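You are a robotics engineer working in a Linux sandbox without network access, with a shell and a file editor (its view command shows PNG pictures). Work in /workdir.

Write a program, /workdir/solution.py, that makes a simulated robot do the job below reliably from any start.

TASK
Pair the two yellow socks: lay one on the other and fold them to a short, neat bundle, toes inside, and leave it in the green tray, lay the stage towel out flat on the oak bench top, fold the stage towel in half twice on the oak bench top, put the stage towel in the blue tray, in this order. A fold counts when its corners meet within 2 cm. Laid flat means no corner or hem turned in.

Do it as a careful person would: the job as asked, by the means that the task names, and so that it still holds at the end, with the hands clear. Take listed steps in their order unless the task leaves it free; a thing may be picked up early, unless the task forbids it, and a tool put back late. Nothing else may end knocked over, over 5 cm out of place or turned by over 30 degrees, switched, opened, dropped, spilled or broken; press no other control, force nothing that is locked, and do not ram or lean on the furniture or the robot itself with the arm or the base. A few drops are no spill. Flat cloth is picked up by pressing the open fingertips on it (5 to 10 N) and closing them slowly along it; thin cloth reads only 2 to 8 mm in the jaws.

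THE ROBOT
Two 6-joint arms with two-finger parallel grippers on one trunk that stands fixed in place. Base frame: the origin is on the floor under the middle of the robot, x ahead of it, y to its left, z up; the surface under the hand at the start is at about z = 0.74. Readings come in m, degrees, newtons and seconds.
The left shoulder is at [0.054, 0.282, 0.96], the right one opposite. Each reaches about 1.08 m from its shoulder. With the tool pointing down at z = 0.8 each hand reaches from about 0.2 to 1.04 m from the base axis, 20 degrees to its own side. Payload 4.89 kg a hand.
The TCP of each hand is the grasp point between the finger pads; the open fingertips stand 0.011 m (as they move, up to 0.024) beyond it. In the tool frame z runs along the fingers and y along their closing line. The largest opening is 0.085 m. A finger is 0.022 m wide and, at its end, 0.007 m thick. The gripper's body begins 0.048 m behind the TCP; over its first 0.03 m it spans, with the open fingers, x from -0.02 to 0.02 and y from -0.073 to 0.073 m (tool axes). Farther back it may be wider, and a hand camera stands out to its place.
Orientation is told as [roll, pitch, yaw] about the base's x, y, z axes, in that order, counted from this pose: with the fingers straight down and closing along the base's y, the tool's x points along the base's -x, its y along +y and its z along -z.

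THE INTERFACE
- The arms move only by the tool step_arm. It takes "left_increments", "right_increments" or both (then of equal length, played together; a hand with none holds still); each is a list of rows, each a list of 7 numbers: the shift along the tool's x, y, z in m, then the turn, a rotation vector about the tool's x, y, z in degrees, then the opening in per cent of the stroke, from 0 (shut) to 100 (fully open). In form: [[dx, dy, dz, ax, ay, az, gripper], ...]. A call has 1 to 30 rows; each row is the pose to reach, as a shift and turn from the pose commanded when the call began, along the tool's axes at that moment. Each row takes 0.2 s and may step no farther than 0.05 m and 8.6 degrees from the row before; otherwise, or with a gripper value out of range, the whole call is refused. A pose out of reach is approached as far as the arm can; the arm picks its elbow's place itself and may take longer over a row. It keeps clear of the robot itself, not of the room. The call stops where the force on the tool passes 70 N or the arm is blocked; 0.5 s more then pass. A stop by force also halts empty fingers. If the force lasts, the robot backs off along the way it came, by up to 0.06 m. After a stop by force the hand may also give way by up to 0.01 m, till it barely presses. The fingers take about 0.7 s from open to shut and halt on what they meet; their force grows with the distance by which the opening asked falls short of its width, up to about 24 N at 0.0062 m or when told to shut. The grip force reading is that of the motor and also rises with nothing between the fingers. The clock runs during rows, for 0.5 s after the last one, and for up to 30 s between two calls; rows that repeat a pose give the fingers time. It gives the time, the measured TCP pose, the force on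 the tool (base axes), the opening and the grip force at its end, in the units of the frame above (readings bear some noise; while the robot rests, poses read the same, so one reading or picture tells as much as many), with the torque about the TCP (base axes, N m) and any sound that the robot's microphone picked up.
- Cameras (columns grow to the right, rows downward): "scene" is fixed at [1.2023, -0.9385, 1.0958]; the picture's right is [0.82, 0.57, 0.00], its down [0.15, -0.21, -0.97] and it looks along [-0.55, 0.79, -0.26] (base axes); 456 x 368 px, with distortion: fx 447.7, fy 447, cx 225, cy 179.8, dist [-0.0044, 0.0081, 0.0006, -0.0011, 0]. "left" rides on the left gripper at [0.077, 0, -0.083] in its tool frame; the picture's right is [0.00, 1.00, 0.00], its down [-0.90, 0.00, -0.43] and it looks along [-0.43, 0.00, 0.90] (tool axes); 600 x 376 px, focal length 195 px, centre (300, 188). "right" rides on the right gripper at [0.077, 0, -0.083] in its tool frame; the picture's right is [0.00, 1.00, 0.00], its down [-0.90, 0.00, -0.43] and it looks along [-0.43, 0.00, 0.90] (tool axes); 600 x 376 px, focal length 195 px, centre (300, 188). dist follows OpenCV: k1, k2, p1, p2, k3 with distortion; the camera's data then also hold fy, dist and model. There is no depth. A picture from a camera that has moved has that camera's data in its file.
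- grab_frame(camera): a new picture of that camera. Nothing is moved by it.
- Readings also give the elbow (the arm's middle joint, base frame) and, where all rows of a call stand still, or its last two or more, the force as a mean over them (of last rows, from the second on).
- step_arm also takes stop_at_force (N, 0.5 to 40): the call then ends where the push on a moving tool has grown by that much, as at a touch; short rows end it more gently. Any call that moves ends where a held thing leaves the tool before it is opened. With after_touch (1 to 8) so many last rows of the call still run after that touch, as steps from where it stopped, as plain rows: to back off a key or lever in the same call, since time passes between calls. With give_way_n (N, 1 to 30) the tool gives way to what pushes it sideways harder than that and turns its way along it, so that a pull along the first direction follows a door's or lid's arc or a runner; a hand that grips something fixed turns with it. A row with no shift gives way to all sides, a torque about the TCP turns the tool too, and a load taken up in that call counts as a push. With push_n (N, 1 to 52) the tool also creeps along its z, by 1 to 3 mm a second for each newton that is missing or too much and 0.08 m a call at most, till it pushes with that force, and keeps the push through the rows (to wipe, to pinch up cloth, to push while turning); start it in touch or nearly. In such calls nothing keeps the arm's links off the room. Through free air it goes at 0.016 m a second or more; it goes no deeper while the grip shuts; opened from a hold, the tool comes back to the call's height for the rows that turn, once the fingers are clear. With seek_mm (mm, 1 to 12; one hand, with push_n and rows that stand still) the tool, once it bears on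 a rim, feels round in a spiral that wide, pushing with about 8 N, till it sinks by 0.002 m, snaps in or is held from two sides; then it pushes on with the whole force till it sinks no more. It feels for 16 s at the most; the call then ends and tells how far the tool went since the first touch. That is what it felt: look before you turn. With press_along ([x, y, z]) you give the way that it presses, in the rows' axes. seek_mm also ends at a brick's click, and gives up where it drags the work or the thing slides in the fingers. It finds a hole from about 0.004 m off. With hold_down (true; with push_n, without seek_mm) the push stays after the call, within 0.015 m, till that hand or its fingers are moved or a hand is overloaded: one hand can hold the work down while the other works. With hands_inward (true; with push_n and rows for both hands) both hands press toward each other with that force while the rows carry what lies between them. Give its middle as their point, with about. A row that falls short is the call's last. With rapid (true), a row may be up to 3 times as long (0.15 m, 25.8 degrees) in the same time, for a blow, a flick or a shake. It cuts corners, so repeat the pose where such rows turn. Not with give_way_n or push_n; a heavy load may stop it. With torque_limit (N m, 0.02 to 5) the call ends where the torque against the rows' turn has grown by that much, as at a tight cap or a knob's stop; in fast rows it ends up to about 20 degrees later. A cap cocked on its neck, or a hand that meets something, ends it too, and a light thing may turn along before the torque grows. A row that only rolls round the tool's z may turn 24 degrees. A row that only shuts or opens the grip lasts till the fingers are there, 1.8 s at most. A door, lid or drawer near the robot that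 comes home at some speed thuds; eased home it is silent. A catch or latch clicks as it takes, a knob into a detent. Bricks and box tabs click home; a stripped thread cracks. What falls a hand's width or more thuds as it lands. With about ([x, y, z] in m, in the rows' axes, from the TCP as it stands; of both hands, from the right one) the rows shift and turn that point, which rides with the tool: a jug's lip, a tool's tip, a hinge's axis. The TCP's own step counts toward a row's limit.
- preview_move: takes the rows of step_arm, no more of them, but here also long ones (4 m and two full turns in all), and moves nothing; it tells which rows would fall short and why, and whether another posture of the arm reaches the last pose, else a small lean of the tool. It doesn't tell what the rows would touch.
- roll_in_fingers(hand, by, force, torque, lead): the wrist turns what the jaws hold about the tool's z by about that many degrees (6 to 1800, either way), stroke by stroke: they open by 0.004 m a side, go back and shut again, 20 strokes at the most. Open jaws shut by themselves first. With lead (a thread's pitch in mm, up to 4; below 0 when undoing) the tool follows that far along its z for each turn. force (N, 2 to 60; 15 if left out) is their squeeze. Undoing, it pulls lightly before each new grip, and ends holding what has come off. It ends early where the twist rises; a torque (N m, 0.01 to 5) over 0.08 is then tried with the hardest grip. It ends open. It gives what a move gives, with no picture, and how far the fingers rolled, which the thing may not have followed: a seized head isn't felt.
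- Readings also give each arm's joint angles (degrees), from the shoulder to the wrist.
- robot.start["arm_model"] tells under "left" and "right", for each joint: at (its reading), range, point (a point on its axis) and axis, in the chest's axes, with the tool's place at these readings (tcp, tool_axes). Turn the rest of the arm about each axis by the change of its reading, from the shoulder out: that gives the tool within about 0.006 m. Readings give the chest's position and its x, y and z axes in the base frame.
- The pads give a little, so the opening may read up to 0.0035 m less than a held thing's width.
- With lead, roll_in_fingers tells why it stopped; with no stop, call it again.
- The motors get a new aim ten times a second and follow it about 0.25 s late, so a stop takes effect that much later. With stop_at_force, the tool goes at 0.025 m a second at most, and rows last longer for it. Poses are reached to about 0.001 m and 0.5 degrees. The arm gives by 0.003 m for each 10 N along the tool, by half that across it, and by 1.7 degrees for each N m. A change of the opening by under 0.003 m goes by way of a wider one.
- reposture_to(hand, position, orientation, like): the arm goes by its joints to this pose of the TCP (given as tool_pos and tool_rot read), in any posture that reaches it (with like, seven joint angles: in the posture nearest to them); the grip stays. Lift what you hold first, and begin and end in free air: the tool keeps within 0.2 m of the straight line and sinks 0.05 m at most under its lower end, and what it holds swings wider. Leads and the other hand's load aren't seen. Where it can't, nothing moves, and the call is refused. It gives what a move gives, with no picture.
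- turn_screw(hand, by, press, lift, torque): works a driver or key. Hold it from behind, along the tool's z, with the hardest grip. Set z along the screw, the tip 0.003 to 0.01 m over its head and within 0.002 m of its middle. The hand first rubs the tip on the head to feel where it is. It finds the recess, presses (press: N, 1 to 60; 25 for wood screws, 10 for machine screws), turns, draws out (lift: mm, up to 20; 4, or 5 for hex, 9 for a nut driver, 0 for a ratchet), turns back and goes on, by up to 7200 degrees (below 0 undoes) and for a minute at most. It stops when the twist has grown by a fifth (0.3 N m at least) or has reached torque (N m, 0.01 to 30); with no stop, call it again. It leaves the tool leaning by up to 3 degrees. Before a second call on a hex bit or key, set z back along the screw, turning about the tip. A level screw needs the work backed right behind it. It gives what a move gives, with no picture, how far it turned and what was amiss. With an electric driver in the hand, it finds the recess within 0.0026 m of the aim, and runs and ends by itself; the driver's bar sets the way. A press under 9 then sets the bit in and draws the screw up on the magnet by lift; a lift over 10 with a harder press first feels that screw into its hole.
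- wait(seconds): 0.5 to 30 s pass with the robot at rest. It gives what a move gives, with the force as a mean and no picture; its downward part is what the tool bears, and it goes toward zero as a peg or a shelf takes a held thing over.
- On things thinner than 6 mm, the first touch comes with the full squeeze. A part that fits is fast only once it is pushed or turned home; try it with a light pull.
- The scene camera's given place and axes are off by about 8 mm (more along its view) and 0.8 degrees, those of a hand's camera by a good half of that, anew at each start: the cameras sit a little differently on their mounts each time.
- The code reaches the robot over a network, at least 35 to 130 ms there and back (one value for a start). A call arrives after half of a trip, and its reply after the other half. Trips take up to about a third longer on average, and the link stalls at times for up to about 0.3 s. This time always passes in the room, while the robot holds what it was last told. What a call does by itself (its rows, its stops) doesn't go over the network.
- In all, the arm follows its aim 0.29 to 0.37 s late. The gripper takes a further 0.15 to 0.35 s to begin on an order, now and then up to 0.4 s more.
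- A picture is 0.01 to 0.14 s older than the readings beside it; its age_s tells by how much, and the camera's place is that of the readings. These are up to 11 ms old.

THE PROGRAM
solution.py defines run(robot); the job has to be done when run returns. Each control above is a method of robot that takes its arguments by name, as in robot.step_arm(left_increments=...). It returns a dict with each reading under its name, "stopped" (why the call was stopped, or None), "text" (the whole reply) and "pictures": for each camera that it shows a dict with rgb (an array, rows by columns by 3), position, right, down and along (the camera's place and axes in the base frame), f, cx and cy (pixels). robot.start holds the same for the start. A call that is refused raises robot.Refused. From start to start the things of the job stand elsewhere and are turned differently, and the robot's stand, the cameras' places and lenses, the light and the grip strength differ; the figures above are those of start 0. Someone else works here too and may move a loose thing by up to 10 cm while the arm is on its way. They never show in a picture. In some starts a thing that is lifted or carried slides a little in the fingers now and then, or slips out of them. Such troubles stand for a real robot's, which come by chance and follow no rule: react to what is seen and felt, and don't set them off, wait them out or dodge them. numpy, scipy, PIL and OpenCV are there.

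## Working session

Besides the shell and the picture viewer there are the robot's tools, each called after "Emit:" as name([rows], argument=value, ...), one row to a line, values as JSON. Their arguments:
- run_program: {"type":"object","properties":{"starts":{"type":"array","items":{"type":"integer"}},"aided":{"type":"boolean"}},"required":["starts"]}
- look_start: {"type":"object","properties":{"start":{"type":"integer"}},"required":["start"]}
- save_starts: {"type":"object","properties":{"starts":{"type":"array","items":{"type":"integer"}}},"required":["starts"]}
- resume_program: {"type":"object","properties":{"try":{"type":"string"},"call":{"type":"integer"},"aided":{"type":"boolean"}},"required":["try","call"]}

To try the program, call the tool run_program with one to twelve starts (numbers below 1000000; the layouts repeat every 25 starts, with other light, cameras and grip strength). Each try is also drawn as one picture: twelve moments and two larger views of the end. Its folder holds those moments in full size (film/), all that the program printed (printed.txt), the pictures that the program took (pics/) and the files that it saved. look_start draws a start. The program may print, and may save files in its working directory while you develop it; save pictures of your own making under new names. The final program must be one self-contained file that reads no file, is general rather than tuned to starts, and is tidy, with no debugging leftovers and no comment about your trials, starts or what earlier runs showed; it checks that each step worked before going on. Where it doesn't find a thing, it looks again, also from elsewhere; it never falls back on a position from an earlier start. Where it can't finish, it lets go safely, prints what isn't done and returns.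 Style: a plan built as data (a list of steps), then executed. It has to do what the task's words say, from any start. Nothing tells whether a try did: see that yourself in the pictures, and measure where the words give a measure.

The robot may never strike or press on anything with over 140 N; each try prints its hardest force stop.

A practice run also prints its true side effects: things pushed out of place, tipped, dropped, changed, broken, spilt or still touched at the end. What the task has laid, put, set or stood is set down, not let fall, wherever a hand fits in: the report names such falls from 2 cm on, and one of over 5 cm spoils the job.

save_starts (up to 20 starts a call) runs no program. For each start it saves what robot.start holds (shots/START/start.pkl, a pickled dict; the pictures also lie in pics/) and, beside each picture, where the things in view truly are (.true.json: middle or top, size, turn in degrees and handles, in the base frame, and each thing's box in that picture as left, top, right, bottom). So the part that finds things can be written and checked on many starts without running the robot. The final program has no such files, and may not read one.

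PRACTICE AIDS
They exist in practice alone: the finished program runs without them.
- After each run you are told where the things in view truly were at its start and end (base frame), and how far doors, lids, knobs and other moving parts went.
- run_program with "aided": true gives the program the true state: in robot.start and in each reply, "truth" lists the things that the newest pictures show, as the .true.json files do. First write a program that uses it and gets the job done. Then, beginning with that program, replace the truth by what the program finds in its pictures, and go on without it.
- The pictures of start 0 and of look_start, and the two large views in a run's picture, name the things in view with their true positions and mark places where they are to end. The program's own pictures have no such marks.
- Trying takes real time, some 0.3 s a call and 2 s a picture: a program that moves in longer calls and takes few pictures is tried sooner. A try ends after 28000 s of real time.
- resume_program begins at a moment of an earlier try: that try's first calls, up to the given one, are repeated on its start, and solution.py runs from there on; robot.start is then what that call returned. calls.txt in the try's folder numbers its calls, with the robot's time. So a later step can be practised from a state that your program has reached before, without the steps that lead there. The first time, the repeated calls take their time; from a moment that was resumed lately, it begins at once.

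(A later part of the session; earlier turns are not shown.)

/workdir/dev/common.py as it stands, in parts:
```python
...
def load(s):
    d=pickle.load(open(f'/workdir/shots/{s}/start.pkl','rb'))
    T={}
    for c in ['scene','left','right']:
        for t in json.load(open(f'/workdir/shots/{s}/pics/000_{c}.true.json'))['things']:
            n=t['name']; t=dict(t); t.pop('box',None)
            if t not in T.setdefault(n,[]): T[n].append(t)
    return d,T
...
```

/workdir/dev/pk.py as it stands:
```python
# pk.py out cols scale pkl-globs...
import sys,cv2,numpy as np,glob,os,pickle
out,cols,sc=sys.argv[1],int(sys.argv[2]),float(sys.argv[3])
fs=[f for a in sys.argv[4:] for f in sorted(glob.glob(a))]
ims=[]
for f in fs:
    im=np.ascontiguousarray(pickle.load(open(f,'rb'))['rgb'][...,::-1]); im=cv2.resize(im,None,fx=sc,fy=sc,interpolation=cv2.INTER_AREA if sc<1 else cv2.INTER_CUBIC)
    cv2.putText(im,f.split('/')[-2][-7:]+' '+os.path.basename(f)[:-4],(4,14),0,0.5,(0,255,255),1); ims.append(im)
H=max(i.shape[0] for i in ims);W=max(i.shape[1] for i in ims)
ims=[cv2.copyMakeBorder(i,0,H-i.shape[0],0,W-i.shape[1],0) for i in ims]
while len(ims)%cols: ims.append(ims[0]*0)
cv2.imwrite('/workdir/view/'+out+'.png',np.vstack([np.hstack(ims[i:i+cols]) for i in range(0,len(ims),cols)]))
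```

```bash
cd /workdir/dev; cat e6.py; echo ------------------------; cat e9.py; cat tv.py
```

```text
def best_pinch(B, hand, edge, out, prefer, *a, **k):
    c = [Pinch(hand, edge, out, heading(out) + s, *a, **k) for s in (90, -90)]
    c.sort(key=lambda p: (-min(p.room(B.boxes.values()), 0.008), abs(wrap(p.open.side - prefer))))
    log("pinch", hand, edge.round(3), "room", [round(p.room(B.boxes.values()), 3) for p in c], c[0].open.side)
    return c[0]

def turn_over(A, hand, target, out, z, lift=0.6):
    a = A.pose[hand]
    turn = wrap(heading(out) - (a.side - 90), 180)
    b = Pose(target, z, a.side + turn)
    R = dist(a.xy, target) / 2
    legs = []
    for t in np.radians([25, 50, 75, 100, 125, 150, 180]):
        p = a.toward(b, (1 - np.cos(t)) / 2)
        legs.append({hand: p.but(z=p.z + lift * R * np.sin(t))})
    A.move(*legs, pace=0.03)

def main(robot):
    B = Bench(robot); A = B.arms; k = start_no() // 25
    tag("survey"); B.survey()
    for n, b in B.boxes.items(): log(n, b.centre, b.half * 2, heading(b.axes[0]))
    tag("socks"); _, top = B.look("right", (0.81, B.middle), 0.48)
    upper, lower = sorted(find_socks(top, 2), key=lambda s: s.outline()[:, 0].mean())
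    for s in (upper, lower): log(s.origin, s.turn, s.mirror, s.misfit)
    inset, w, sweep, comp = [(0.02, 0.035, 0.03, 0), (0.028, 0.045, 0.04, 0.0), (0.02, 0.035, 0.012, 0), (0.015, 0.028, 0.025, 0)][k % 4]
    own = [(0.016, 0.041), (0.288, 0.175)]
    own = dict(zip(HANDS, sorted(own, key=lambda p: -upper.point(p)[1])))
    P = [best_pinch(B, h, upper.point(own[h]), upper.way(116), 270 if h == "left" else 90, inset, w) for h in HANDS]
    A.move({"left": P[0].open.but(z=0.9), "right": P[1].open.but(z=0.9)})
    pinch(A, P, BENCH + 0.002)
    R = 0.135
    inset += 0.01
    def over(sock, back, z, slack=0.0):
        o = sock.way(116); mid = sum(sock.point(own[h]) for h in HANDS) / 2
        return {h: Pose(sock.point(own[h]) - o * (inset + back) + unit(mid - sock.point(own[h])) * slack, z,
                        A.pose[h].side + wrap(heading(o) + 90 - A.pose[h].side, 180)) for h in HANDS}
    A.move(over(upper, 0.02, 0.80), over(upper, 0.07, 0.87), over(upper, 0.1, 0.92), over(lower, R + 0.015, 0.92), {"rows": 2})
    snap(A, "scene", "hang")
    A.move(*[over(lower, (R + 0.015) * (1 - np.cos(t)), 0.749 + (R - 0.01) * np.sin(t)) for t in np.radians([90, 72, 54, 36, 18, 0])], pace=0.025)
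    release(A, {h: lower.way(116) for h in HANDS}, sweep=sweep)
    tag("paired"); mid = lower.point((0.175, 0.06)); B.look("right", mid, 0.33)
    tip = lower.point((0.326, 0.174)); hand = min(HANDS, key=lambda h: max(dist(q, ARM_BASE[h]) for q in (tip, lower.point((0.0, 0)))))
    p = best_pinch(B, hand, tip, lower.way(50), 180, 0.04, 0.055, roll=8)
    other = HANDS[hand == "left"]
    A.move({other: B.parked(other), hand: p.open.but(z=0.9)})
    pinch(A, [p], BENCH + 0.002)
    turn_over(A, hand, lower.point((0.085, 0.003)), lower.way(192), 0.756)
    release(A, {hand: lower.way(192)}, 0.02, 0.04)
    tag("fold1"); _, top = B.look(hand, lower.point((0.12, 0)), 0.3, z=0.75)
    line = (top.outline(parts_of(top.coloured("sock"))[0]) - lower.origin) @ lower.axes.T
    band = line[np.abs(line[:, 1] - 0.015) < 0.006]; end = band[band[:, 0].argmax()]
    log("end", end)
    p = best_pinch(B, hand, lower.point(end), lower.way(20), 180, 0.04, 0.06, roll=12)
    A.move({hand: p.open.but(z=0.9)})
    pinch(A, [p], BENCH + 0.004)
    turn_over(A, hand, lower.point((0.04, 0.0)), lower.way(175), 0.768)
    release(A, {hand: lower.way(175)}, 0.028, 0.04)
    tag("fold2"); _, top = B.look("right", lower.point((0.06, 0)), 0.28, z=0.755)
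    line = (top.outline(parts_of(top.coloured("sock"))[0]) - lower.origin) @ lower.axes.T
    log("bundle", line.min(0), line.max(0))
    u = (line[:, 0].min() + line[:, 0].max()) / 2
    band = line[np.abs(line[:, 0] - u) < 0.006]; s = -np.sign(lower.axes[1][0])
    edge = band[(band[:, 1] * s).argmax()]; out = lower.axes[1] * s
    p = best_pinch(B, "right", lower.point(edge), out, 90, 0.06, 0.08, roll=12, meet=0.3)
    A.move({"right": p.open.but(z=0.9)})
    pinch(A, [p], BENCH + 0.004, 9, 8)
    G = B.boxes["green"]
    goal = Pose(G.centre - G.axes[0] * 0.02, 0.755, A.pose["right"].side + wrap(heading(G.axes[1]) - A.pose["right"].side, 180))
    A.move({"right": A.pose["right"].but(z=0.88)}, {"right": goal.but(z=0.88, xy=G.centre + G.axes[0] * 0.03)}, {"rows": 2})
    snap(A, "scene", "carry"); snap(A, "right", "carry")
    A.move({"right": goal.but(z=0.81, xy=G.centre + G.axes[0] * 0.03)}, {"right": goal.but(z=0.78, xy=G.centre)}, {"right": goal}, pace=0.02)
    release(A, {"right": -G.axes[0]}, 0.045, 0.025)
    tag("tray"); B.look("right", G.centre, 0.28)
------------------------
def best_pinch(B, hand, edge, out, prefer, *a, **k):
    c = [Pinch(hand, edge, out, heading(out) + s, *a, **k) for s in (90, -90)]
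    c.sort(key=lambda p: abs(wrap(p.open.side - prefer)))
    log("pinch", hand, edge.round(3), "room", [round(float(p.room(B.boxes.values())), 3) for p in c], c[0].open.side)
    return c[0]

def quad(top):
    cloth, _ = towel_in(top, "oak"); line = top.outline(parts_of(cloth)[0]); box = Box(line, 0)
    own = (line - box.centre) @ box.axes.T
    C = np.array([sharpened(line, line[(own @ d).argmax()]) for d in ((-1, -1), (1, -1), (1, 1), (-1, 1))])
    log("quad", C.round(3).tolist(), "size", (box.half * 2).round(3), "turn", round(heading(box.axes[0]), 1), "sides", [round(dist(C[i], C[i - 1]), 3) for i in range(4)])
    return C, line, box

def pair_poses(c, z, ang, w, **k):
    return {**{h: Pose(np.array(c) + s * way(ang) * w / 2, z, 90 + ang) for h, s in (("left", 1), ("right", -1))}, **k}

def spread(B, W, hang, X, yc, z, nod=0.0):
    A = B.arms; top = BENCH + hang + 0.02
    A.move(pair_poses([0.50, yc], top, 90, W), {"rows": 2})
    low = BENCH + min(0.1, hang * 0.25)
    end = pair_poses([X, yc], z, 90, W, pace=0.02)
    for h in HANDS: end[h] = in_reach(h, end[h].but(xy=end[h].xy + [0, 0.03 * (1 if h == "left" else -1)], gap=0.02, lean=(nod, 0)), way(0), 45).but(xy=end[h].xy, gap=0)
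    A.move(pair_poses([0.50, yc], low, 90, W), pair_poses([(0.5 + X) / 2, yc], (low + z) / 2 + 0.012, 90, W), {h: end[h].but(z=z + 0.015, xy=end[h].xy - [0.03, 0]) for h in HANDS}, end, pace=0.035)
    release(A, {"left": way(90), "right": way(-90)}, 0.018, 0.035, 0.002)

def main(robot):
    B = Bench(robot); A = B.arms; k = start_no() // 25 % 4
    tag("survey"); B.survey()
    tag("socks"); _, top = B.look("right", (0.81, B.middle), 0.48)
    for s in sorted(find_socks(top, 2), key=lambda s: s.outline()[:, 0].mean()):
        p = Pinch("right", min((s.point(q) for q in ((0.09, 0), (0.27, 0.105))), key=lambda q: q[1]) - [0, 0.03], way(-90), 180, 0.055, 0.05, 0, 0.5)
        A.move({"right": p.open.but(z=0.85)}); pinch(A, [p], BENCH + 0.002, rows=3)
        A.move({"right": A.pose["right"].but(z=0.85)}, {"right": Pose((0.8, B.boxes["blue"].centre[1] - 0.4), 0.98)},
               {"right": Pose((0.8, B.boxes["blue"].centre[1] - 0.45), 0.98, gap=0.04), "rows": 4})
    K = B.boxes["basket"]
    def corners(hand, spot, height):
        _, top = B.look(hand, spot, height, z=0.748)
        cloth, st = towel_in(top, "grey"); cloth = parts_of(cloth & (K.outside(top.grid) < -0.008))[0]
        C = find_corners(top, cloth, st); log([(c.xy.round(3).tolist(), round(float(c.score), 2)) for c in C]); return C
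    tag("basket"); C = corners("left", K.centre - [0.01, 0.05], 0.42)
    near, far = sorted(C[:2], key=lambda c: c.xy[0])
    inset, w = 0.028, 0.04
    P = []
    for h, c, side in (("left", far, 115), ("right", near, 67)):
        options = []
        for nod in (0, 12, 24):
            for roll, ww, bb in ((6, 0.04, 0.013), (2, 0.036, 0.016)):
                p = Pinch(h, c.xy + c.long * bb, -c.short, heading(c.long), inset, ww, roll)
                p.open, p.shut = (q.but(lean=q.lean - c.long * nod) for q in (p.open, p.shut))
                options.append((p.room(B.boxes.values()), p))
        log(h, [round(float(r), 3) for r, p in options])
        P.append(max(options, key=lambda o: min(o[0], 0.006))[1])
    A.move({"left": P[0].open.but(z=0.88), "right": A.pose["right"].but(side=90)}, {"right": P[1].open.but(z=0.88)}); pinch(A, P, 0.747)
    yc = (max(B.boxes[n].point(a, 1)[1] for n in ("blue", "green") for a in (-1, 1)) + min(K.point(a, -1)[1] for a in (-1, 1))) / 2; B.middle = yc
    W = 0.30 - 2 * inset + 0.002
    mid = (A.pose["left"].xy + A.pose["right"].xy) / 2
    A.move({h: A.pose[h].but(z=0.84) for h in HANDS}, pair_poses(mid + [-0.1, -0.03], 1.05, 30, W - .01), pair_poses([0.6, yc + 0.2], 1.2, 70, W))
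    spread(B, W, 0.44, 0.995, yc, 0.744)
    tag("flat"); _, top = B.look("right", (0.79, yc), 0.54)
    C, line, box = quad(top)
    def on_edge(a, b, line):
        m = (a + b) / 2; d = unit(b - a); near = line[(np.abs((line - m) @ d) < 0.012) & (np.abs((line - m) @ left_of(d)) < 0.04)]
        return m + left_of(d) * np.mean((near - m) @ left_of(d))
    def arc(goal, lift):
        start = dict(A.pose); legs = []
        for t in np.radians([15, 35, 55, 75, 95, 115, 135, 155, 170, 180]):
            leg = {}
            for h in goal:
                p = start[h].toward(goal[h], (1 - np.cos(t)) / 2)
                leg[h] = p.but(z=p.z + lift * np.sin(t), side=start[h].side + (goal[h].side - start[h].side) * t / np.pi)
            legs.append(leg)
        A.move(*legs, pace=0.03)
    inset, w, b, extra = [(0.028, 0.04, 0.015, 0.004), (0.022, 0.036, 0.015, 0.004), (0.028, 0.04, 0.02, 0.008), (0.022, 0.036, 0.015, 0.0)][k]
    ax, ay = box.axes
    S = {"left": 1, "right": -1}
    P = [best_pinch(B, h, c - ay * S[h] * b, -ax, 180 - 90 * S[h], inset, w) for h, c in (("left", C[3]), ("right", C[0]))]
    A.move({p.hand: p.open.but(z=0.88) for p in P}); pinch(A, P, BENCH + 0.002)
    W = dist(*(A.pose[h].xy for h in HANDS)) - 0.002
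    def at(x, z): return {h: Pose((x, yc + S[h] * W / 2), BENCH + z, 180 - 90 * S[h]) for h in HANDS}
    A.move(at(0.61, 0.05), at(0.60, 0.12), at(0.52, 0.17), at(0.58, 0.19), {"rows": 2}, pace=0.025)
    tag("drawn"); goal = {}; F = {}
    for h in HANDS:
        guess = np.array([0.835, yc + S[h] * 0.15])
        top = TopView(B.picture(h), B.cameras[h], [(guess[0] - 0.11, guess[0] + 0.12), (guess[1] - .09, guess[1] + .09)], 0.742)
        line = top.outline(parts_of(towel_in(top, "oak")[0])[0])
        F[h] = sharpened(line, line[(line @ [1, S[h]]).argmax()])
    log("far", F)
    ay = unit(F["left"] - F["right"]); ax = -left_of(ay); mid = (F["left"] + F["right"]) / 2 - ax * (inset + extra)
    R = 0.217 - inset
    A.move(*[{h: Pose(mid + ay * S[h] * W / 2 - ax * R * (1 - np.sin(t)), 0.745 + 0.17 * np.cos(t), 180 - 90 * S[h] + heading(ax)) for h in HANDS} for t in np.radians([10, 30, 50, 65, 80, 90])], pace=0.025)
    tag("held"); B.picture("left")
    release(A, {h: ax for h in HANDS}, 0.016, 0.035, 0.002)
    tag("half"); _, top = B.look("right", (0.73, yc), 0.32)
    C, line, box = quad(top); ax, ay = box.axes
    far, near = "right", "left"
    s = 1 if k % 2 == 0 else -1
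    src, dst = ((3, 2), (0, 1)) if s == 1 else ((0, 1), (3, 2))
    inset += 0.004; w += 0.005
    P = [best_pinch(B, near, C[src[0]] + ax * 0.02, ay * s, 180, inset, w), best_pinch(B, far, C[src[1]] - ax * 0.016, ay * s, 180, inset, w)]
    P[0].open, P[0].shut = (q.but(lean=q.lean + ax * 28) for q in (P[0].open, P[0].shut))
    A.move({h: B.parked(h) for h in HANDS}, {p.hand: p.open.but(z=0.9, xy=p.open.xy + [0, 0.12 if p.hand == "left" else -0.12]) for p in P}, {p.hand: p.open.but(z=0.84) for p in P}); pinch(A, P, BENCH + 0.003)
    goal = {near: Pose(C[dst[0]] + ax * 0.02 + ay * s * (inset + extra), 0.75, A.pose[near].side, ax * 28),
            far: Pose(C[dst[1]] - ax * 0.016 + ay * s * (inset + extra), 0.75, A.pose[far].side)}
    arc(goal, 0.085)
    release(A, {h: -ay * s for h in HANDS}, 0.02, 0.04, 0.002)
    A.move({h: A.pose[h].but(z=0.9, xy=A.pose[h].xy + [0, 0.12 if h == "left" else -0.12]) for h in HANDS})
    tag("quarter"); _, top = B.look("right", (0.73, yc - s * 0.075), 0.3)
    C, line, box = quad(top)
    T = B.boxes["blue"]
    if k == 0:
        e = on_edge(C[3], C[0], line); o = unit(e - on_edge(C[1], C[2], line))
        p = best_pinch(B, "right", e, o, 90, 0.04, 0.055, 8)
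        A.move({"right": p.open.but(z=0.86)}); pinch(A, [p], BENCH + 0.004)
        s = A.pose["right"]; d = -T.axes[1]
        goal = Pose(T.centre + d * (0.11 - 0.04), 0.752, s.side + wrap(heading(d) - heading(o)))
        A.move({"right": s.but(z=0.85, xy=s.xy - o * 0.05)}, {"right": s.but(z=0.96, xy=s.xy - o * 0.1)}, {"right": goal.but(xy=T.centre - d * 0.22, z=0.96)},
               {"right": goal.but(xy=T.centre - d * 0.1, z=0.83)}, {"right": goal.but(xy=goal.xy - d * 0.03, z=0.775)}, {"right": goal}, pace=0.03)
    else:
        e, f = on_edge(C[0], C[1], line), on_edge(C[2], C[3], line)
        if s == 1: e, f = f, e
        o = unit(e - f); ins = 0.03 if k == 3 else 0.04
        p = best_pinch(B, "right", e, o, 180, ins, ins + 0.015, 8)
        A.move({"right": p.open.but(z=0.86)}); pinch(A, [p], BENCH + 0.004)
        s = A.pose["right"]; d = T.axes[0]
        goal = Pose(T.centre + d * (0.085 - ins), 0.752, s.side + wrap(heading(d) - heading(o)))
        A.move({"right": s.but(z=0.83, xy=s.xy - o * 0.04)}, {"right": s.but(z=0.92, xy=s.xy - o * 0.06)})
        if k == 2:
            A.move({"right": goal.but(xy=T.centre - d * 0.07, z=0.94)}, {"rows": 2}); snap(A, "scene", "carry")
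            A.move({"right": goal.but(xy=T.centre - d * 0.07, z=0.88)}, {"right": goal.but(xy=goal.xy - d * 0.04, z=0.81)}, {"right": goal}, pace=0.025)
        else:
            A.move({"right": goal.but(xy=T.centre - d * 0.19, z=0.94)}, {"rows": 2}); snap(A, "scene", "carry")
            A.move({"right": goal.but(xy=T.centre - d * 0.19, z=0.83)}, {"right": goal.but(xy=T.centre - d * 0.07, z=0.80)}, {"right": goal.but(xy=goal.xy - d * 0.03, z=0.775)}, {"right": goal}, pace=0.025)
    release(A, {"right": d}, 0.024, 0.035)
    tag("tray"); B.look("right", T.centre, 0.27)
# tv.py out cols half cell globs : top views centred on the towel
exec(open('/workdir/dev/ld.py').read())
out,cols,half,cell=sys.argv[1],int(sys.argv[2]),float(sys.argv[3]),float(sys.argv[4])
ims=[];L=[]
for f in sorted(files(*sys.argv[5:])):
    p,c=get(f); q=[t for t in p['truth'] or [] if 'towel' in t['name']]
    ctr=np.array(q[0]['centre'][:2]) if q else p['position'][:2]+[.22*(p['position'][2]-.74),0]
    h=max(half,.25) if 'flat' in f or 'basket' in f else max(half,.18) if 'half' in f else half
    t=TopView(p,c,[(ctr[0]-h,ctr[0]+h),(ctr[1]-h,ctr[1]+h)],.747,cell*h/half); im=pic(t)
    im=np.clip(255*(im/np.percentile(im,99.5))**2,0,255).astype(np.uint8)
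    for x in np.arange(.5,1.2,.05):
        for y in np.arange(-.8,.7,.05): cv2.drawMarker(im,tuple(map(int,px(t,(x,y)))),(255,60,0),0,3)
    ims.append(im); L.append(lab(f)+' %.2f %.2f'%tuple(ctr))
show(ims,cols,out,L)
```

```bash
cd /workdir/dev; python3 tv.py a 4 0.15 0.001 '013*/v*flat*' '013*/v*half*' '013*/v*quarter*' '013*/v*tray*'; for s in 4 32 58 84; do echo "#### $s"; cat ../runs/013_start$s/printed.txt | tail -5; sed -n '/== basket/,$p' ../runs/013_start$s/log.txt | cut -c1-260; done
```

```text
#### 4
         ~~~~^^^^^^^
  File "solution.py", line 726, in main
    line = top.outline(parts_of(towel_in(top, "oak")[0])[0])
                       ~~~~~~~~~~~~~~~~~~~~~~~~~~~~~~~~~^^^
IndexError: list index out of range
== basket
[50.9 +6] n13   l: [0.82, 0.324, 1.06] s180 l[0.0, 0.0] e[-1.2, 0.0, -0.5] F[0.8, -1.0, 0.8] gap 0.0 r: [0.55, -0.459, 1.05] s180 l[0.0, 0.0] e[2.9, -1.1, -4.0] F[-0.4, 0.4, 0.9] gap 0.3
look 6 left basket
[([0.637, 0.258], 0.8), ([0.913, 0.248], 0.77)]
left [0.004, 0.003, 0.016, 0.013, 0.026, 0.027]
right [-0.003, -0.002, -0.003, -0.003, -0.003, -0.003]
[62.7 +16] n28   l: [0.9, 0.257, 0.88] s114 l[-1.0, -13.0] e[0.8, -0.8, 0.9] F[0.5, -0.1, -0.3] gap 40.4 r: [0.653, 0.269, 0.88] s66 l[3.0, 1.0] e[1.0, 0.7, 5.7] F[0.2, -0.8, 0.1] gap 35.6
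[65.2 +4] n5   l: [0.9, 0.257, 0.75] s114 l[-1.0, -13.0] e[0.3, 0.8, -0.8] F[-0.8, 0.3, -0.4] gap 40.4 r: [0.653, 0.269, 0.75] s66 l[2.0, -1.0] e[0.5, -1.4, 17.9] F[-0.4, -0.3, 24.7] gap 36.5
[68.6 +9] n11 {'push_n': 7.0}  l: [0.888, 0.251, 0.75] s114 l[-1.0, -13.0] e[1.7, -0.2, -4.4] F[1.4, 0.5, 7.1] gap 3.3 r: [0.664, 0.263, 0.75] s66 l[2.0, -1.0] e[-0.8, -2.1, 7.6] F[-0.1, 0.4, 0.4] gap 0.1
[73.2 +15] n15   l: [0.642, 0.28, 1.2] s160 l[0.0, 0.0] e[-3.7, -0.4, -1.8] F[-0.6, 0.0, -0.6] gap 2.7 r: [0.558, 0.048, 1.2] s160 l[0.0, 0.0] e[1.8, -2.6, -0.6] F[0.3, 0.4, 0.4] gap 0.1
[76.3 +9] n8   l: [0.5, 0.087, 1.2] s180 l[0.0, 0.0] e[2.6, 2.3, 0.6] F[-0.4, -0.1, -0.6] gap 2.7 r: [0.5, -0.159, 1.2] s180 l[0.0, 0.0] e[-1.6, -2.5, 0.2] F[-0.1, -0.4, -0.3] gap 0.1
[82.6 +19] n28   l: [0.995, 0.087, 0.744] s180 l[19.0, -1.0] e[2.9, -1.3, 1.6] F[-0.5, 0.0, 2.1] gap 2.7 r: [0.995, -0.159, 0.744] s180 l[13.0, 1.0] e[-2.4, 1.0, -1.9] F[0.1, 0.9, -0.2] gap 0.1
[85.4 +7] n10   l: [0.995, 0.127, 0.814] s180 l[19.0, -1.0] e[2.4, -2.4, -1.2] F[0.0, -0.6, 0.2] gap 17.6 r: [0.995, -0.199, 0.814] s180 l[13.0, 1.0] e[-1.0, 0.7, -2.0] F[-0.1, 0.4, 0.1] gap 17.6
== flat
[90.2 +5] n16   l: [0.55, 0.384, 1.05] s180 l[0.0, 0.0] e[0.0, -0.6, -2.2] F[0.2, -0.1, -0.9] gap 0.1 r: [0.748, -0.036, 1.18] s180 l[5.0, 3.0] e[1.3, -1.2, 0.2] F[0.2, 0.2, 0.3] gap 0.0
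look 7 right flat
quad [[0.538, 0.007], [0.992, 0.1], [0.994, 0.116], [0.596, 0.203]] size [0.46  0.193] turn -1.3 sides [0.205, 0.464, 0.016, 0.408]
pinch left [0.595 0.188] room [-0.001, -0.001] 88.7126693725586
pinch right [0.538 0.022] room [0.143, 0.084] 268.7126693725586
[93.6 +6] n12   l: [0.603, 0.188, 0.88] s89 l[6.0, -0.0] e[-0.9, -2.3, -0.8] F[-0.3, -1.1, 0.0] gap 40.5 r: [0.546, 0.022, 0.88] s269 l[6.0, -0.0] e[-2.4, -0.1, 1.0] F[-0.1, 0.5, -0.5] gap 40.2
[95.2 +2] n5   l: [0.603, 0.188, 0.745] s89 l[6.0, -0.0] e[0.7, -4.5, -0.8] F[-0.6, 0.1, -0.4] gap 40.5 r: [0.546, 0.022, 0.745] s269 l[6.0, -0.0] e[-2.2, 1.3, 0.4] F[-0.3, 0.5, -0.4] gap 40.2
[98.7 +12] n11 {'push_n': 7.0}  l: [0.617, 0.188, 0.745] s89 l[6.0, -0.0] e[1.6, -4.2, -3.0] F[-2.7, -0.6, 6.5] gap 5.7 r: [0.56, 0.022, 0.745] s269 l[6.0, -0.0] e[-3.6, 2.4, 0.8] F[-3.0, 1.4, 7.1] gap 4.1
[103.2 +16] n19   l: [0.58, 0.051, 0.93] s90 l[0.0, 0.0] e[2.6, -3.0, -0.9] F[0.3, -0.9, -0.4] gap 2.6 r: [0.58, -0.123, 0.93] s270 l[0.0, 0.0] e[-2.4, 1.6, -1.9] F[0.2, 1.1, 0.2] gap 3.7
== drawn
look 8 left drawn
look 9 right drawn
#### 32
STOP out of reach
== basket
[55.4 +7] n13   l: [0.796, 0.172, 1.06] s180 l[0.0, 0.0] e[0.7, 0.1, -0.2] F[0.1, 0.2, 0.2] gap 0.0 r: [0.55, -0.591, 1.05] s180 l[0.0, 0.0] e[1.6, 0.2, -1.1] F[0.0, -0.4, 0.9] gap 0.0
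look 6 left basket
[([0.915, 0.145], 0.87), ([0.637, 0.159], 0.82), ([0.959, 0.301], 0.53), ([0.937, 0.265], 0.48)]
left [0.036, 0.033, 0.052, 0.051, 0.07, 0.072]
right [-0.001, -0.003, -0.001, 0.003, 0.001, 0.008]
[67.5 +18] n29   l: [0.902, 0.153, 0.88] s114 l[-3.0, -3.0] e[-0.5, 0.4, 0.5] F[0.1, 0.6, 0.5] gap 40.0 r: [0.653, 0.169, 0.88] s66 l[-1.0, -16.0] e[-0.2, 0.5, 2.7] F[-0.3, 0.0, -0.5] gap 36.3
[68.7 +2] n5   l: [0.902, 0.153, 0.75] s114 l[-5.0, -2.0] e[-0.1, 0.5, 63.2] F[0.0, 0.2, -0.4] gap 40.0 r: [0.653, 0.169, 0.75] s66 l[-4.0, -19.0] e[-0.1, -0.5, 95.3] F[-0.3, 0.4, 0.7] gap 36.3
   NOTE ['right hand out of reach, approached as far as the arm can: row 2 (row 2: the arm would meet the other arm; short by 0.032 m and 1.0 degrees)']
#### 58
STOP out of reach
== basket
[47.8 +7] n13   l: [0.789, 0.409, 1.06] s180 l[0.0, 0.0] e[-2.4, 0.4, -3.2] F[0.0, 0.2, -0.4] gap 0.0 r: [0.55, -0.366, 1.05] s180 l[0.0, 0.0] e[2.6, 3.9, -0.3] F[-0.1, -0.6, 0.4] gap 0.0
look 6 left basket
[([0.912, 0.349], 0.86), ([0.64, 0.361], 0.84), ([0.962, 0.505], 0.51)]
left [0.013, 0.014, 0.027, 0.027, 0.04, 0.042]
right [-0.002, -0.003, -0.003, 0.002, 0.003, 0.007]
[63.0 +23] n29   l: [0.899, 0.357, 0.88] s114 l[-5.0, -2.0] e[-1.7, -0.4, -1.0] F[0.8, 0.3, -0.1] gap 40.3 r: [0.656, 0.371, 0.88] s66 l[15.0, 14.0] e[-8.2, 0.0, -1.3] F[-0.4, 0.4, -0.7] gap 36.2
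[64.8 +3] n5   l: [0.899, 0.357, 0.75] s114 l[-5.0, -2.0] e[0.2, -0.9, -0.6] F[0.4, 0.4, 0.6] gap 40.3 r: [0.656, 0.371, 0.75] s66 l[13.0, 12.0] e[-1.0, -1.1, 2.9] F[4.6, 0.5, 6.5] gap 36.4
[67.9 +9] n11 {'push_n': 7.0}  l: [0.887, 0.352, 0.75] s114 l[-5.0, -2.0] e[-0.0, -0.7, -3.9] F[1.0, -0.3, 6.0] gap 7.2 r: [0.667, 0.366, 0.75] s66 l[14.0, 12.0] e[0.3, 1.6, -3.4] F[-1.6, 0.7, 8.0] gap 1.8
[72.1 +15] n16   l: [0.642, 0.36, 1.2] s160 l[0.0, 0.0] e[-2.0, -1.2, -5.8] F[0.7, -0.8, -0.5] gap 2.7 r: [0.558, 0.129, 1.2] s160 l[0.0, 0.0] e[-1.5, -1.8, -0.2] F[0.6, 0.0, -0.6] gap 1.8
[74.6 +8] n8   l: [0.5, 0.168, 1.2] s180 l[0.0, 0.0] e[0.4, 0.7, 2.7] F[-0.2, -1.0, -0.5] gap 2.7 r: [0.5, -0.078, 1.2] s180 l[0.0, 0.0] e[2.5, 1.4, -2.1] F[-0.2, -0.5, -0.3] gap 1.8
[81.3 +20] n28   l: [0.995, 0.168, 0.744] s180 l[12.0, -0.0] e[-0.6, 0.7, 1.1] F[-1.5, -0.6, 3.0] gap 2.7 r: [0.995, -0.078, 0.744] s180 l[20.0, 1.0] e[-0.1, 2.2, 2.9] F[-0.4, -0.5, 0.6] gap 1.8
[84.1 +7] n10   l: [0.995, 0.208, 0.814] s180 l[12.0, -0.0] e[-1.5, 0.8, -1.0] F[-0.1, -0.6, 0.0] gap 18.0 r: [0.995, -0.118, 0.814] s180 l[20.0, 1.0] e[4.9, 1.2, 1.7] F[0.3, -0.6, -0.1] gap 18.1
== flat
[88.3 +4] n16   l: [0.55, 0.465, 1.05] s180 l[0.0, 0.0] e[-1.5, -1.8, 1.5] F[-0.4, 0.1, 0.8] gap 0.0 r: [0.748, 0.045, 1.18] s180 l[11.0, 7.0] e[0.8, 1.3, -0.1] F[0.6, -0.5, 0.2] gap 0.0
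look 7 right flat
quad [[0.5889999866485596, -0.11699999868869781], [1.0290000438690186, -0.09300000220537186], [1.0049999952316284, 0.20200000703334808], [0.5789999961853027, 0.17900000512599945]] size [0.44  0.299] turn 3.3 sides [0.296, 0.441, 0.296, 0.427]
pinch left [0.58  0.159] room [0.017, 0.077] 93.27898645401001
pinch right [ 0.588 -0.097] room [0.044, 0.057] 273.27898645401
[91.8 +5] n12   l: [0.588, 0.159, 0.88] s93 l[6.0, 0.0] e[2.3, 1.6, 0.1] F[0.2, -0.4, 0.4] gap 39.6 r: [0.596, -0.097, 0.88] s273 l[6.0, 0.0] e[1.3, 0.4, -1.4] F[-0.5, -0.7, -0.6] gap 40.3
[93.6 +3] n5   l: [0.588, 0.159, 0.745] s93 l[6.0, 0.0] e[1.2, -1.8, -0.4] F[0.1, 0.4, -1.0] gap 39.6 r: [0.596, -0.097, 0.745] s273 l[6.0, 0.0] e[1.7, 0.5, -0.5] F[0.1, 0.1, 0.5] gap 40.3
[97.3 +11] n11 {'push_n': 7.0}  l: [0.602, 0.16, 0.745] s93 l[6.0, 0.0] e[1.9, -1.8, -2.7] F[-0.3, -1.2, 6.9] gap 4.3 r: [0.61, -0.096, 0.745] s273 l[6.0, 0.0] e[2.4, 0.3, -2.7] F[-2.6, -0.2, 6.3] gap 6.4
[101.2 +12] n15   l: [0.58, 0.172, 0.93] s90 l[0.0, 0.0] e[1.4, -3.4, -1.1] F[0.5, -0.1, -0.1] gap 4.3 r: [0.58, -0.082, 0.93] s270 l[0.0, 0.0] e[2.4, 0.3, -1.3] F[0.2, 0.0, 0.1] gap 4.1
== drawn
look 8 left drawn
look 9 right drawn
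far {'left': array([0.8457216 , 0.19876258], dtype=float32), 'right': array([ 0.8527754 , -0.09078896], dtype=float32)}
[105.6 +18] n16   l: [0.81, 0.18, 0.745] s91 l[0.0, 0.0] e[-1.5, 0.2, 3.7] F[-2.2, -0.7, 7.7] gap 4.3 r: [0.816, -0.074, 0.745] s271 l[0.0, 0.0] e[0.0, 0.2, 5.2] F[-1.1, -0.6, 9.8] gap 4.1
== held
look 10 left held
[108.7 +12] n10   l: [0.85, 0.181, 0.815] s91 l[0.0, 0.0] e[1.6, 3.5, -0.1] F[0.5, -0.1, -0.6] gap 15.7 r: [0.856, -0.073, 0.815] s271 l[0.0, 0.0] e[1.6, -1.6, 1.1] F[0.4, -0.1, 0.4] gap 15.8
== half
[112.6 +5] n15   l: [0.55, 0.465, 1.05] s180 l[0.0, 0.0] e[-2.0, -1.6, -1.2] F[-0.4, 0.8, 0.5] gap 0.2 r: [0.737, 0.045, 0.96] s180 l[0.0, 0.0] e[-1.2, 1.9, -2.3] F[0.0, -0.3, -0.2] gap 0.1
look 11 right half
quad [[0.6710000038146973, -0.09799999743700027], [0.9100000262260437, -0.09799999743700027], [0.925000011920929, 0.1979999989271164], [0.6890000104904175, 0.2150000035762787]] size [0.238 0.312] turn -3.1 sides [0.314, 0.239, 0.296, 0.237]
pinch left [0.709 0.214] room [0.007, 0.007] 176.94129943847656
pinch right [0.909 0.199] room [0.011, 0.011] 176.94129943847656
[119.3 +8] n28   l: [0.708, 0.205, 0.84] s177 l[28.0, -7.0] e[-2.7, 14.9, 11.0] F[0.1, -0.5, 0.7] gap 44.7 r: [0.909, 0.19, 0.84] s177 l[48.0, -2.0] e[-0.8, -24.4, 13.1] F[0.1, -0.2, 0.5] gap 44.9
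   NOTE ['left hand out of reach, approached as far as the arm can: row 28 (row 28: the arm would meet the other arm; short by 0.02 m and 0.0 degrees)', 'right hand out of reach, approached as far as the arm can: row 28 (row 28: the arm would meet the other ar
#### 84
== basket
[49.4 +7] n13   l: [0.781, 0.259, 1.06] s180 l[0.0, 0.0] e[-0.1, -1.3, -1.6] F[-0.5, 0.8, 0.5] gap 0.0 r: [0.55, -0.518, 1.05] s180 l[0.0, 0.0] e[-3.1, -0.2, 1.5] F[0.1, -1.2, -0.9] gap 0.1
look 6 left basket
[([0.914, 0.197], 0.89), ([0.64, 0.207], 0.84)]
left [0.013, 0.013, 0.026, 0.025, 0.042, 0.041]
right [0.003, 0.01, 0.007, 0.014, 0.011, 0.018]
[60.6 +16] n28   l: [0.902, 0.205, 0.88] s114 l[-5.0, -2.0] e[-0.4, 0.2, -0.0] F[-0.4, 0.0, 0.1] gap 40.3 r: [0.655, 0.219, 0.88] s72 l[2.0, -1.0] e[1.9, -1.2, 1.5] F[0.2, -0.2, -1.1] gap 36.1
[62.4 +2] n5   l: [0.902, 0.205, 0.75] s114 l[-5.0, -2.0] e[0.3, 0.6, 0.4] F[0.0, 0.0, 0.0] gap 40.3 r: [0.655, 0.219, 0.75] s72 l[2.0, -1.0] e[0.7, 1.0, 1.2] F[0.5, -0.6, 0.0] gap 36.1
[65.3 +8] n11 {'push_n': 7.0}  l: [0.889, 0.2, 0.75] s114 l[-5.0, -2.0] e[0.2, 0.4, -4.0] F[0.9, 0.1, 6.8] gap 2.9 r: [0.667, 0.215, 0.75] s72 l[2.0, -1.0] e[0.4, 2.1, -3.0] F[-0.6, 0.8, 7.7] gap 6.3
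[68.8 +14] n14   l: [0.642, 0.219, 1.2] s160 l[0.0, 0.0] e[3.5, 0.4, -1.8] F[0.3, -1.9, -1.6] gap 2.9 r: [0.558, -0.012, 1.2] s160 l[0.0, 0.0] e[1.9, 1.5, -3.9] F[0.0, 0.5, -0.7] gap 2.9
[71.1 +9] n8   l: [0.5, 0.027, 1.2] s180 l[0.0, 0.0] e[1.1, -1.0, 0.2] F[-0.6, -1.1, -0.4] gap 2.9 r: [0.5, -0.219, 1.2] s180 l[0.0, 0.0] e[0.4, 1.9, -1.8] F[-0.2, -0.4, -0.7] gap 2.9
[77.5 +22] n28   l: [0.995, 0.027, 0.744] s180 l[26.0, -1.0] e[-2.0, -1.6, 0.5] F[-0.9, -1.6, 2.8] gap 2.9 r: [0.995, -0.219, 0.744] s180 l[9.0, 0.0] e[-2.3, -0.7, 1.1] F[-0.5, 0.8, 3.1] gap 2.9
[80.2 +6] n10   l: [0.995, 0.067, 0.814] s180 l[26.0, -1.0] e[-1.5, 0.7, -5.1] F[-0.6, 0.6, -0.4] gap 18.0 r: [0.995, -0.259, 0.814] s180 l[9.0, 0.0] e[-0.9, -0.6, 1.6] F[0.6, -0.3, 0.3] gap 17.4
== flat
[85.1 +5] n16   l: [0.55, 0.324, 1.05] s180 l[0.0, 0.0] e[-1.6, 1.0, 1.3] F[0.0, 0.0, 0.0] gap 0.0 r: [0.748, -0.096, 1.18] s180 l[1.0, 0.0] e[1.0, -0.6, 0.0] F[0.4, -0.2, 0.2] gap 0.1
look 7 right flat
quad [[0.5820000171661377, -0.2669999897480011], [1.0230000019073486, -0.22599999606609344], [1.0, 0.06700000166893005], [0.5659999847412109, 0.029999999329447746]] size [0.446 0.303] turn 4.7 sides [0.298, 0.443, 0.294, 0.436]
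pinch left [0.567 0.015] room [0.028, 0.083] 94.69491338729857
pinch right [ 0.581 -0.252] room [0.044, 0.047] 274.6949133872986
[88.4 +5] n12   l: [0.571, 0.016, 0.88] s95 l[6.0, 0.0] e[-2.9, -1.0, 1.6] F[0.5, 0.1, 0.5] gap 36.3 r: [0.585, -0.252, 0.88] s275 l[6.0, 0.0] e[-1.2, -1.7, -0.6] F[-0.5, 0.0, 0.6] gap 36.4
[90.2 +2] n5   l: [0.571, 0.016, 0.745] s95 l[6.0, 0.0] e[-0.6, -0.9, 0.7] F[0.4, 0.2, 0.2] gap 36.3 r: [0.585, -0.252, 0.745] s275 l[6.0, 0.0] e[0.2, -3.3, -2.2] F[-0.4, 0.1, -0.3] gap 36.4
[93.1 +8] n11 {'push_n': 7.0}  l: [0.583, 0.017, 0.745] s95 l[6.0, 0.0] e[0.3, -1.9, 0.8] F[-1.5, -1.2, 8.0] gap 4.6 r: [0.597, -0.251, 0.745] s275 l[6.0, 0.0] e[0.6, -2.8, -2.2] F[-1.7, -1.3, 9.2] gap 7.3
[97.7 +12] n15   l: [0.58, 0.037, 0.93] s90 l[0.0, 0.0] e[1.0, -1.1, -1.5] F[-0.2, -0.2, -0.1] gap 2.8 r: [0.58, -0.229, 0.93] s270 l[0.0, 0.0] e[1.3, -4.8, -1.7] F[0.2, 0.0, -0.1] gap 4.1
== drawn
look 8 left drawn
look 9 right drawn
far {'left': array([0.8732694 , 0.05964033], dtype=float32), 'right': array([ 0.88003445, -0.2260995 ], dtype=float32)}
[102.0 +15] n17   l: [0.852, 0.049, 0.745] s91 l[0.0, 0.0] e[2.3, -2.2, 6.5] F[1.4, 0.3, 14.2] gap 2.8 r: [0.858, -0.217, 0.745] s271 l[0.0, 0.0] e[-0.4, 1.1, 3.0] F[0.7, 1.7, 2.3] gap 4.1
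== held
look 10 left held
[104.8 +9] n10   l: [0.892, 0.05, 0.815] s91 l[1.0, -0.0] e[-1.7, 1.8, -2.5] F[0.2, 0.5, -0.8] gap 15.7 r: [0.898, -0.216, 0.815] s271 l[0.0, 0.0] e[-2.2, 0.6, -1.3] F[0.6, 0.4, -0.6] gap 15.9
== half
[109.2 +5] n15   l: [0.55, 0.324, 1.05] s180 l[0.0, 0.0] e[-0.8, -1.0, -0.9] F[0.0, -0.9, -0.5] gap 0.0 r: [0.737, -0.096, 0.96] s180 l[0.0, 0.0] e[0.6, -0.5, 0.9] F[-0.2, 0.9, 0.9] gap 0.0
look 11 right half
quad [[0.6690000295639038, -0.2460000067949295], [0.8949999809265137, -0.23499999940395355], [0.8870000243186951, 0.0689999982714653], [0.6650000214576721, 0.06199999898672104]] size [0.225 0.309] turn 1.2 sides [0.308, 0.226, 0.304, 0.222]
pinch left [ 0.689 -0.246] room [0.028, 0.028] 181.1934894323349
pinch right [ 0.879 -0.236] room [0.042, 0.042] 181.1934894323349
[115.2 +7] n25   l: [0.689, -0.24, 0.84] s181 l[34.0, 7.0] e[-2.1, 0.7, -3.6] F[0.2, 0.4, 0.2] gap 41.7 r: [0.879, -0.23, 0.84] s181 l[-0.0, 6.0] e[1.6, -3.2, 1.7] F[-0.6, -0.8, -0.1] gap 41.5
[116.8 +2] n4   l: [0.689, -0.24, 0.746] s181 l[34.0, 7.0] e[-2.3, -0.0, -0.7] F[0.2, -0.9, -0.2] gap 41.7 r: [0.879, -0.23, 0.746] s181 l[-0.0, 6.0] e[1.8, -3.1, 2.1] F[0.3, 0.5, -0.2] gap 41.5
[119.7 +8] n11 {'push_n': 7.0}  l: [0.688, -0.226, 0.746] s181 l[34.0, 7.0] e[3.0, 0.1, -2.7] F[1.4, -3.1, 8.7] gap 8.9 r: [0.879, -0.216, 0.746] s181 l[-0.0, 6.0] e[2.2, -3.2, -1.1] F[1.2, -2.1, 7.0] gap 6.9
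[123.9 +14] n17   l: [0.686, 0.036, 0.75] s181 l[28.0, 1.0] e[3.3, 2.2, 5.3] F[0.6, 3.3, 17.3] gap 4.1 r: [0.872, 0.043, 0.75] s181 l[4.0, 2.0] e[1.2, -1.0, 2.2] F[-0.6, 0.1, 7.0] gap 7.1
[126.7 +9] n10   l: [0.685, 0.081, 0.82] s181 l[28.0, 1.0] e[3.9, 0.8, -2.8] F[-0.2, -0.5, 0.2] gap 20.3 r: [0.871, 0.088, 0.82] s181 l[9.0, 6.0] e[1.1, -0.4, 0.9] F[-0.2, 0.5, 0.5] gap 20.1
[128.2 +1] n4   l: [0.687, 0.202, 0.9] s181 l[28.0, 1.0] e[4.3, 1.3, 1.6] F[0.2, -0.1, -0.4] gap 20.3 r: [0.871, -0.032, 0.9] s181 l[9.0, 6.0] e[2.0, -2.5, 0.9] F[0.1, -0.2, 0.7] gap 20.1
== quarter
[130.5 +2] n8   l: [0.55, 0.324, 1.05] s180 l[0.0, 0.0] e[-2.4, 0.2, 0.5] F[0.8, -0.2, -0.2] gap 0.0 r: [0.741, -0.021, 0.94] s180 l[0.0, 0.0] e[0.7, -2.6, -3.3] F[-0.6, 0.3, 0.8] gap 0.0
look 12 right quarter
quad [[0.5730000138282776, 0.15399999916553497], [0.9269999861717224, 0.14399999380111694], [1.0420000553131104, 0.3070000112056732], [0.5619999766349792, 0.3070000112056732]] size [0.478 0.166] turn 0.0 sides [0.153, 0.354, 0.199, 0.48]
pinch right [0.75  0.143] room [-0.003, -0.003] 162.28020517155878
[132.3 +3] n5   r: [0.752, 0.151, 0.86] s162 l[2.0, 8.0] e[-0.3, 0.3, -2.0] F[-0.6, 0.4, -0.1] gap 45.4
[133.8 +2] n4   r: [0.752, 0.151, 0.747] s162 l[2.0, 8.0] e[-0.9, -1.1, -3.0] F[0.2, -0.3, 0.7] gap 45.4
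[136.7 +3] n11 {'push_n': 7.0}  r: [0.757, 0.166, 0.747] s162 l[2.0, 8.0] e[-0.7, -1.4, -4.8] F[1.7, -0.8, 6.8] gap 16.4
[138.6 +26] n6   r: [0.775, 0.223, 0.92] s162 l[9.0, 14.0] e[-4.6, -0.7, -2.9] F[-0.5, 0.6, -4.5] gap 6.6
[143.1 +16] n19   r: [0.507, -0.466, 0.94] s268 l[0.0, 0.0] e[3.3, -4.0, 2.1] F[15.4, -6.9, -5.0] gap 8.6
   NOTE ['the right upper arm leant on something, up to 18 N']
look 13 scene carry
[147.1 +7] n16   r: [0.752, -0.475, 0.752] s268 l[0.0, 0.0] e[3.1, -1.1, 27.0] F[-14.7, -0.6, 52.2] gap 2.9
   NOTE ['the right upper arm leant on something, up to 17 N']
[150.4 +4] n10   r: [0.792, -0.476, 0.822] s268 l[0.0, 0.0] e[0.7, 0.1, 0.3] F[0.0, 0.0, 0.3] gap 25.5
== tray
[153.9 +4] n14   l: [0.55, 0.324, 1.05] s180 l[0.0, 0.0] e[-2.0, -0.0, 0.1] F[0.3, 0.3, 0.2] gap 0.0 r: [0.714, -0.473, 0.91] s180 l[0.0, 0.0] e[1.1, -0.4, 0.3] F[-0.7, 0.2, 0.8] gap 0.0
look 14 right tray
```

View /workdir/view/a.png

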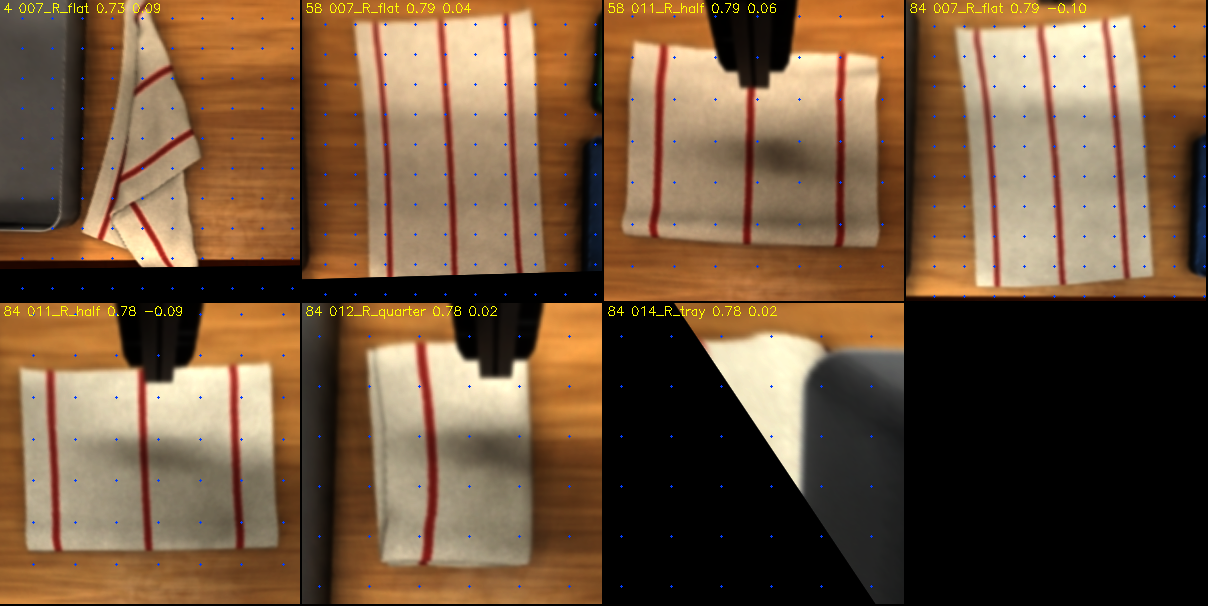

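```bash
cd /workdir/dev; python3 tv.py a 3 0.17 0.0007 '013*/v*half*' '013*/v*quarter*' '012*/v*quarter*' '012*/v*tray*'; python3 pk.py b 2 1.0 '../runs/013_start58/v*drawn*' '../runs/013_start58/v*held*' '../runs/013_start84/v*drawn*' '../runs/013_start84/v*held*'; cat ld.py; python3 - <<'E'
import pickle
p=pickle.load(open('/workdir/runs/013_start84/v012_right_quarter.pkl','rb')); print(p['truth'])
E
cat ../runs/013_start84/calls.txt | tail -32 | cut -c1-150
```

```text
import pickle,glob,sys
exec(''.join(open('/workdir/dev/'+f).read() for f in ['head.py','motion.py','vision.py','socksee.py','towelsee.py']))
def get(f):
    p=pickle.load(open(f,'rb')); c=Camera(); c.shift=p.get('shift',c.shift); c.oak=p.get('oak',c.oak); return p,c
def files(*g): return [f for a in g for f in sorted(glob.glob('/workdir/runs/'+a))]
def pic(top): return np.ascontiguousarray((np.exp(top.logs)-8).clip(0,255).astype(np.uint8)[...,::-1])
def gray(v,lo,hi): return cv2.cvtColor((np.clip((v-lo)/(hi-lo),0,1)*255).astype(np.uint8),cv2.COLOR_GRAY2BGR)
def px(top,P): return np.round((np.asarray(P)-top.origin)[...,::-1]/top.cell).astype(np.int32)
def show(ims,cols,name='a',labels=None,flip=True):
    if flip: ims=[np.ascontiguousarray(i[::-1,::-1]) for i in ims]
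    for i,l in zip(ims,labels or []): cv2.putText(i,l,(3,12),0,0.42,(0,255,255),1)
    H=max(i.shape[0] for i in ims);W=max(i.shape[1] for i in ims)
    ims=[cv2.copyMakeBorder(i,0,H-i.shape[0]+2,0,W-i.shape[1]+2,0) for i in ims]
    while len(ims)%cols: ims.append(ims[0]*0)
    cv2.imwrite('/workdir/view/'+name+'.png',np.vstack([np.hstack(ims[i:i+cols]) for i in range(0,len(ims),cols)]))
def lab(f): return f.split('/')[-2].split('start')[-1]+' '+f.split('/')[-1][1:-4].replace('right','R').replace('left','L')
[{'name': 'green tray inside', 'top': [0.929, -0.488, 0.744], 'size': [0.19, 0.16], 'yaw': -89.0}, {'name': 'yellow sock', 'centre': [0.794, -0.901, 0.749], 'corners': [[0.722, -0.956, 0.746], [0.897, -0.91, 0.742], [0.865, -0.857, 0.744], [0.736, -0.856, 0.742]], 'top_z': 0.771}, {'name': 'yellow sock', 'centre': [0.788, -0.885, 0.768], 'corners': [[0.866, -0.931, 0.751], [0.844, -0.798, 0.75], [0.774, -0.778, 0.742], [0.707, -0.912, 0.763]], 'top_z': 0.816}, {'name': 'stage towel', 'centre': [0.783, 0.018, 0.751], 'corners': [[0.674, -0.058, 0.75], [0.89, -0.056, 0.753], [0.882, 0.099, 0.757], [0.674, 0.082, 0.743]], 'top_z': 0.772}, {'name': 'oak bench top', 'top': [0.949, -0.25, 0.74], 'size': [1.49, 0.789], 'yaw': -90.0}, {'name': 'blue tray inside', 'top': [0.7, -0.472, 0.744], 'size': [0.28, 0.22], 'yaw': -92.0}, {'name': 'grey basket', 'centre': [0.81, 0.305, 0.775], 'size': [0.34, 0.47, 0.07], 'yaw': -92.0, 'tilt': 0, 'foot_top_z': [0.74, 0.81]}]
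26 80.2 s step_arm
27 85.1 s step_arm
28 85.1 s grab_frame
29 88.4 s step_arm
30 90.2 s step_arm
31 93.1 s step_arm
32 97.7 s step_arm
33 97.8 s grab_frame
34 97.9 s grab_frame
35 102.0 s step_arm
36 102.1 s grab_frame
37 104.8 s step_arm
38 109.2 s step_arm
39 109.2 s grab_frame
40 115.2 s step_arm
41 116.8 s step_arm
42 119.7 s step_arm
43 123.9 s step_arm
44 126.7 s step_arm
45 128.2 s step_arm
46 130.5 s step_arm
47 130.5 s grab_frame
48 132.3 s step_arm
49 133.8 s step_arm
50 136.7 s step_arm
51 138.6 s step_arm
52 143.1 s step_arm
53 143.2 s grab_frame
54 147.1 s step_arm
55 150.4 s step_arm
56 153.9 s step_arm
57 154.0 s grab_frame
```

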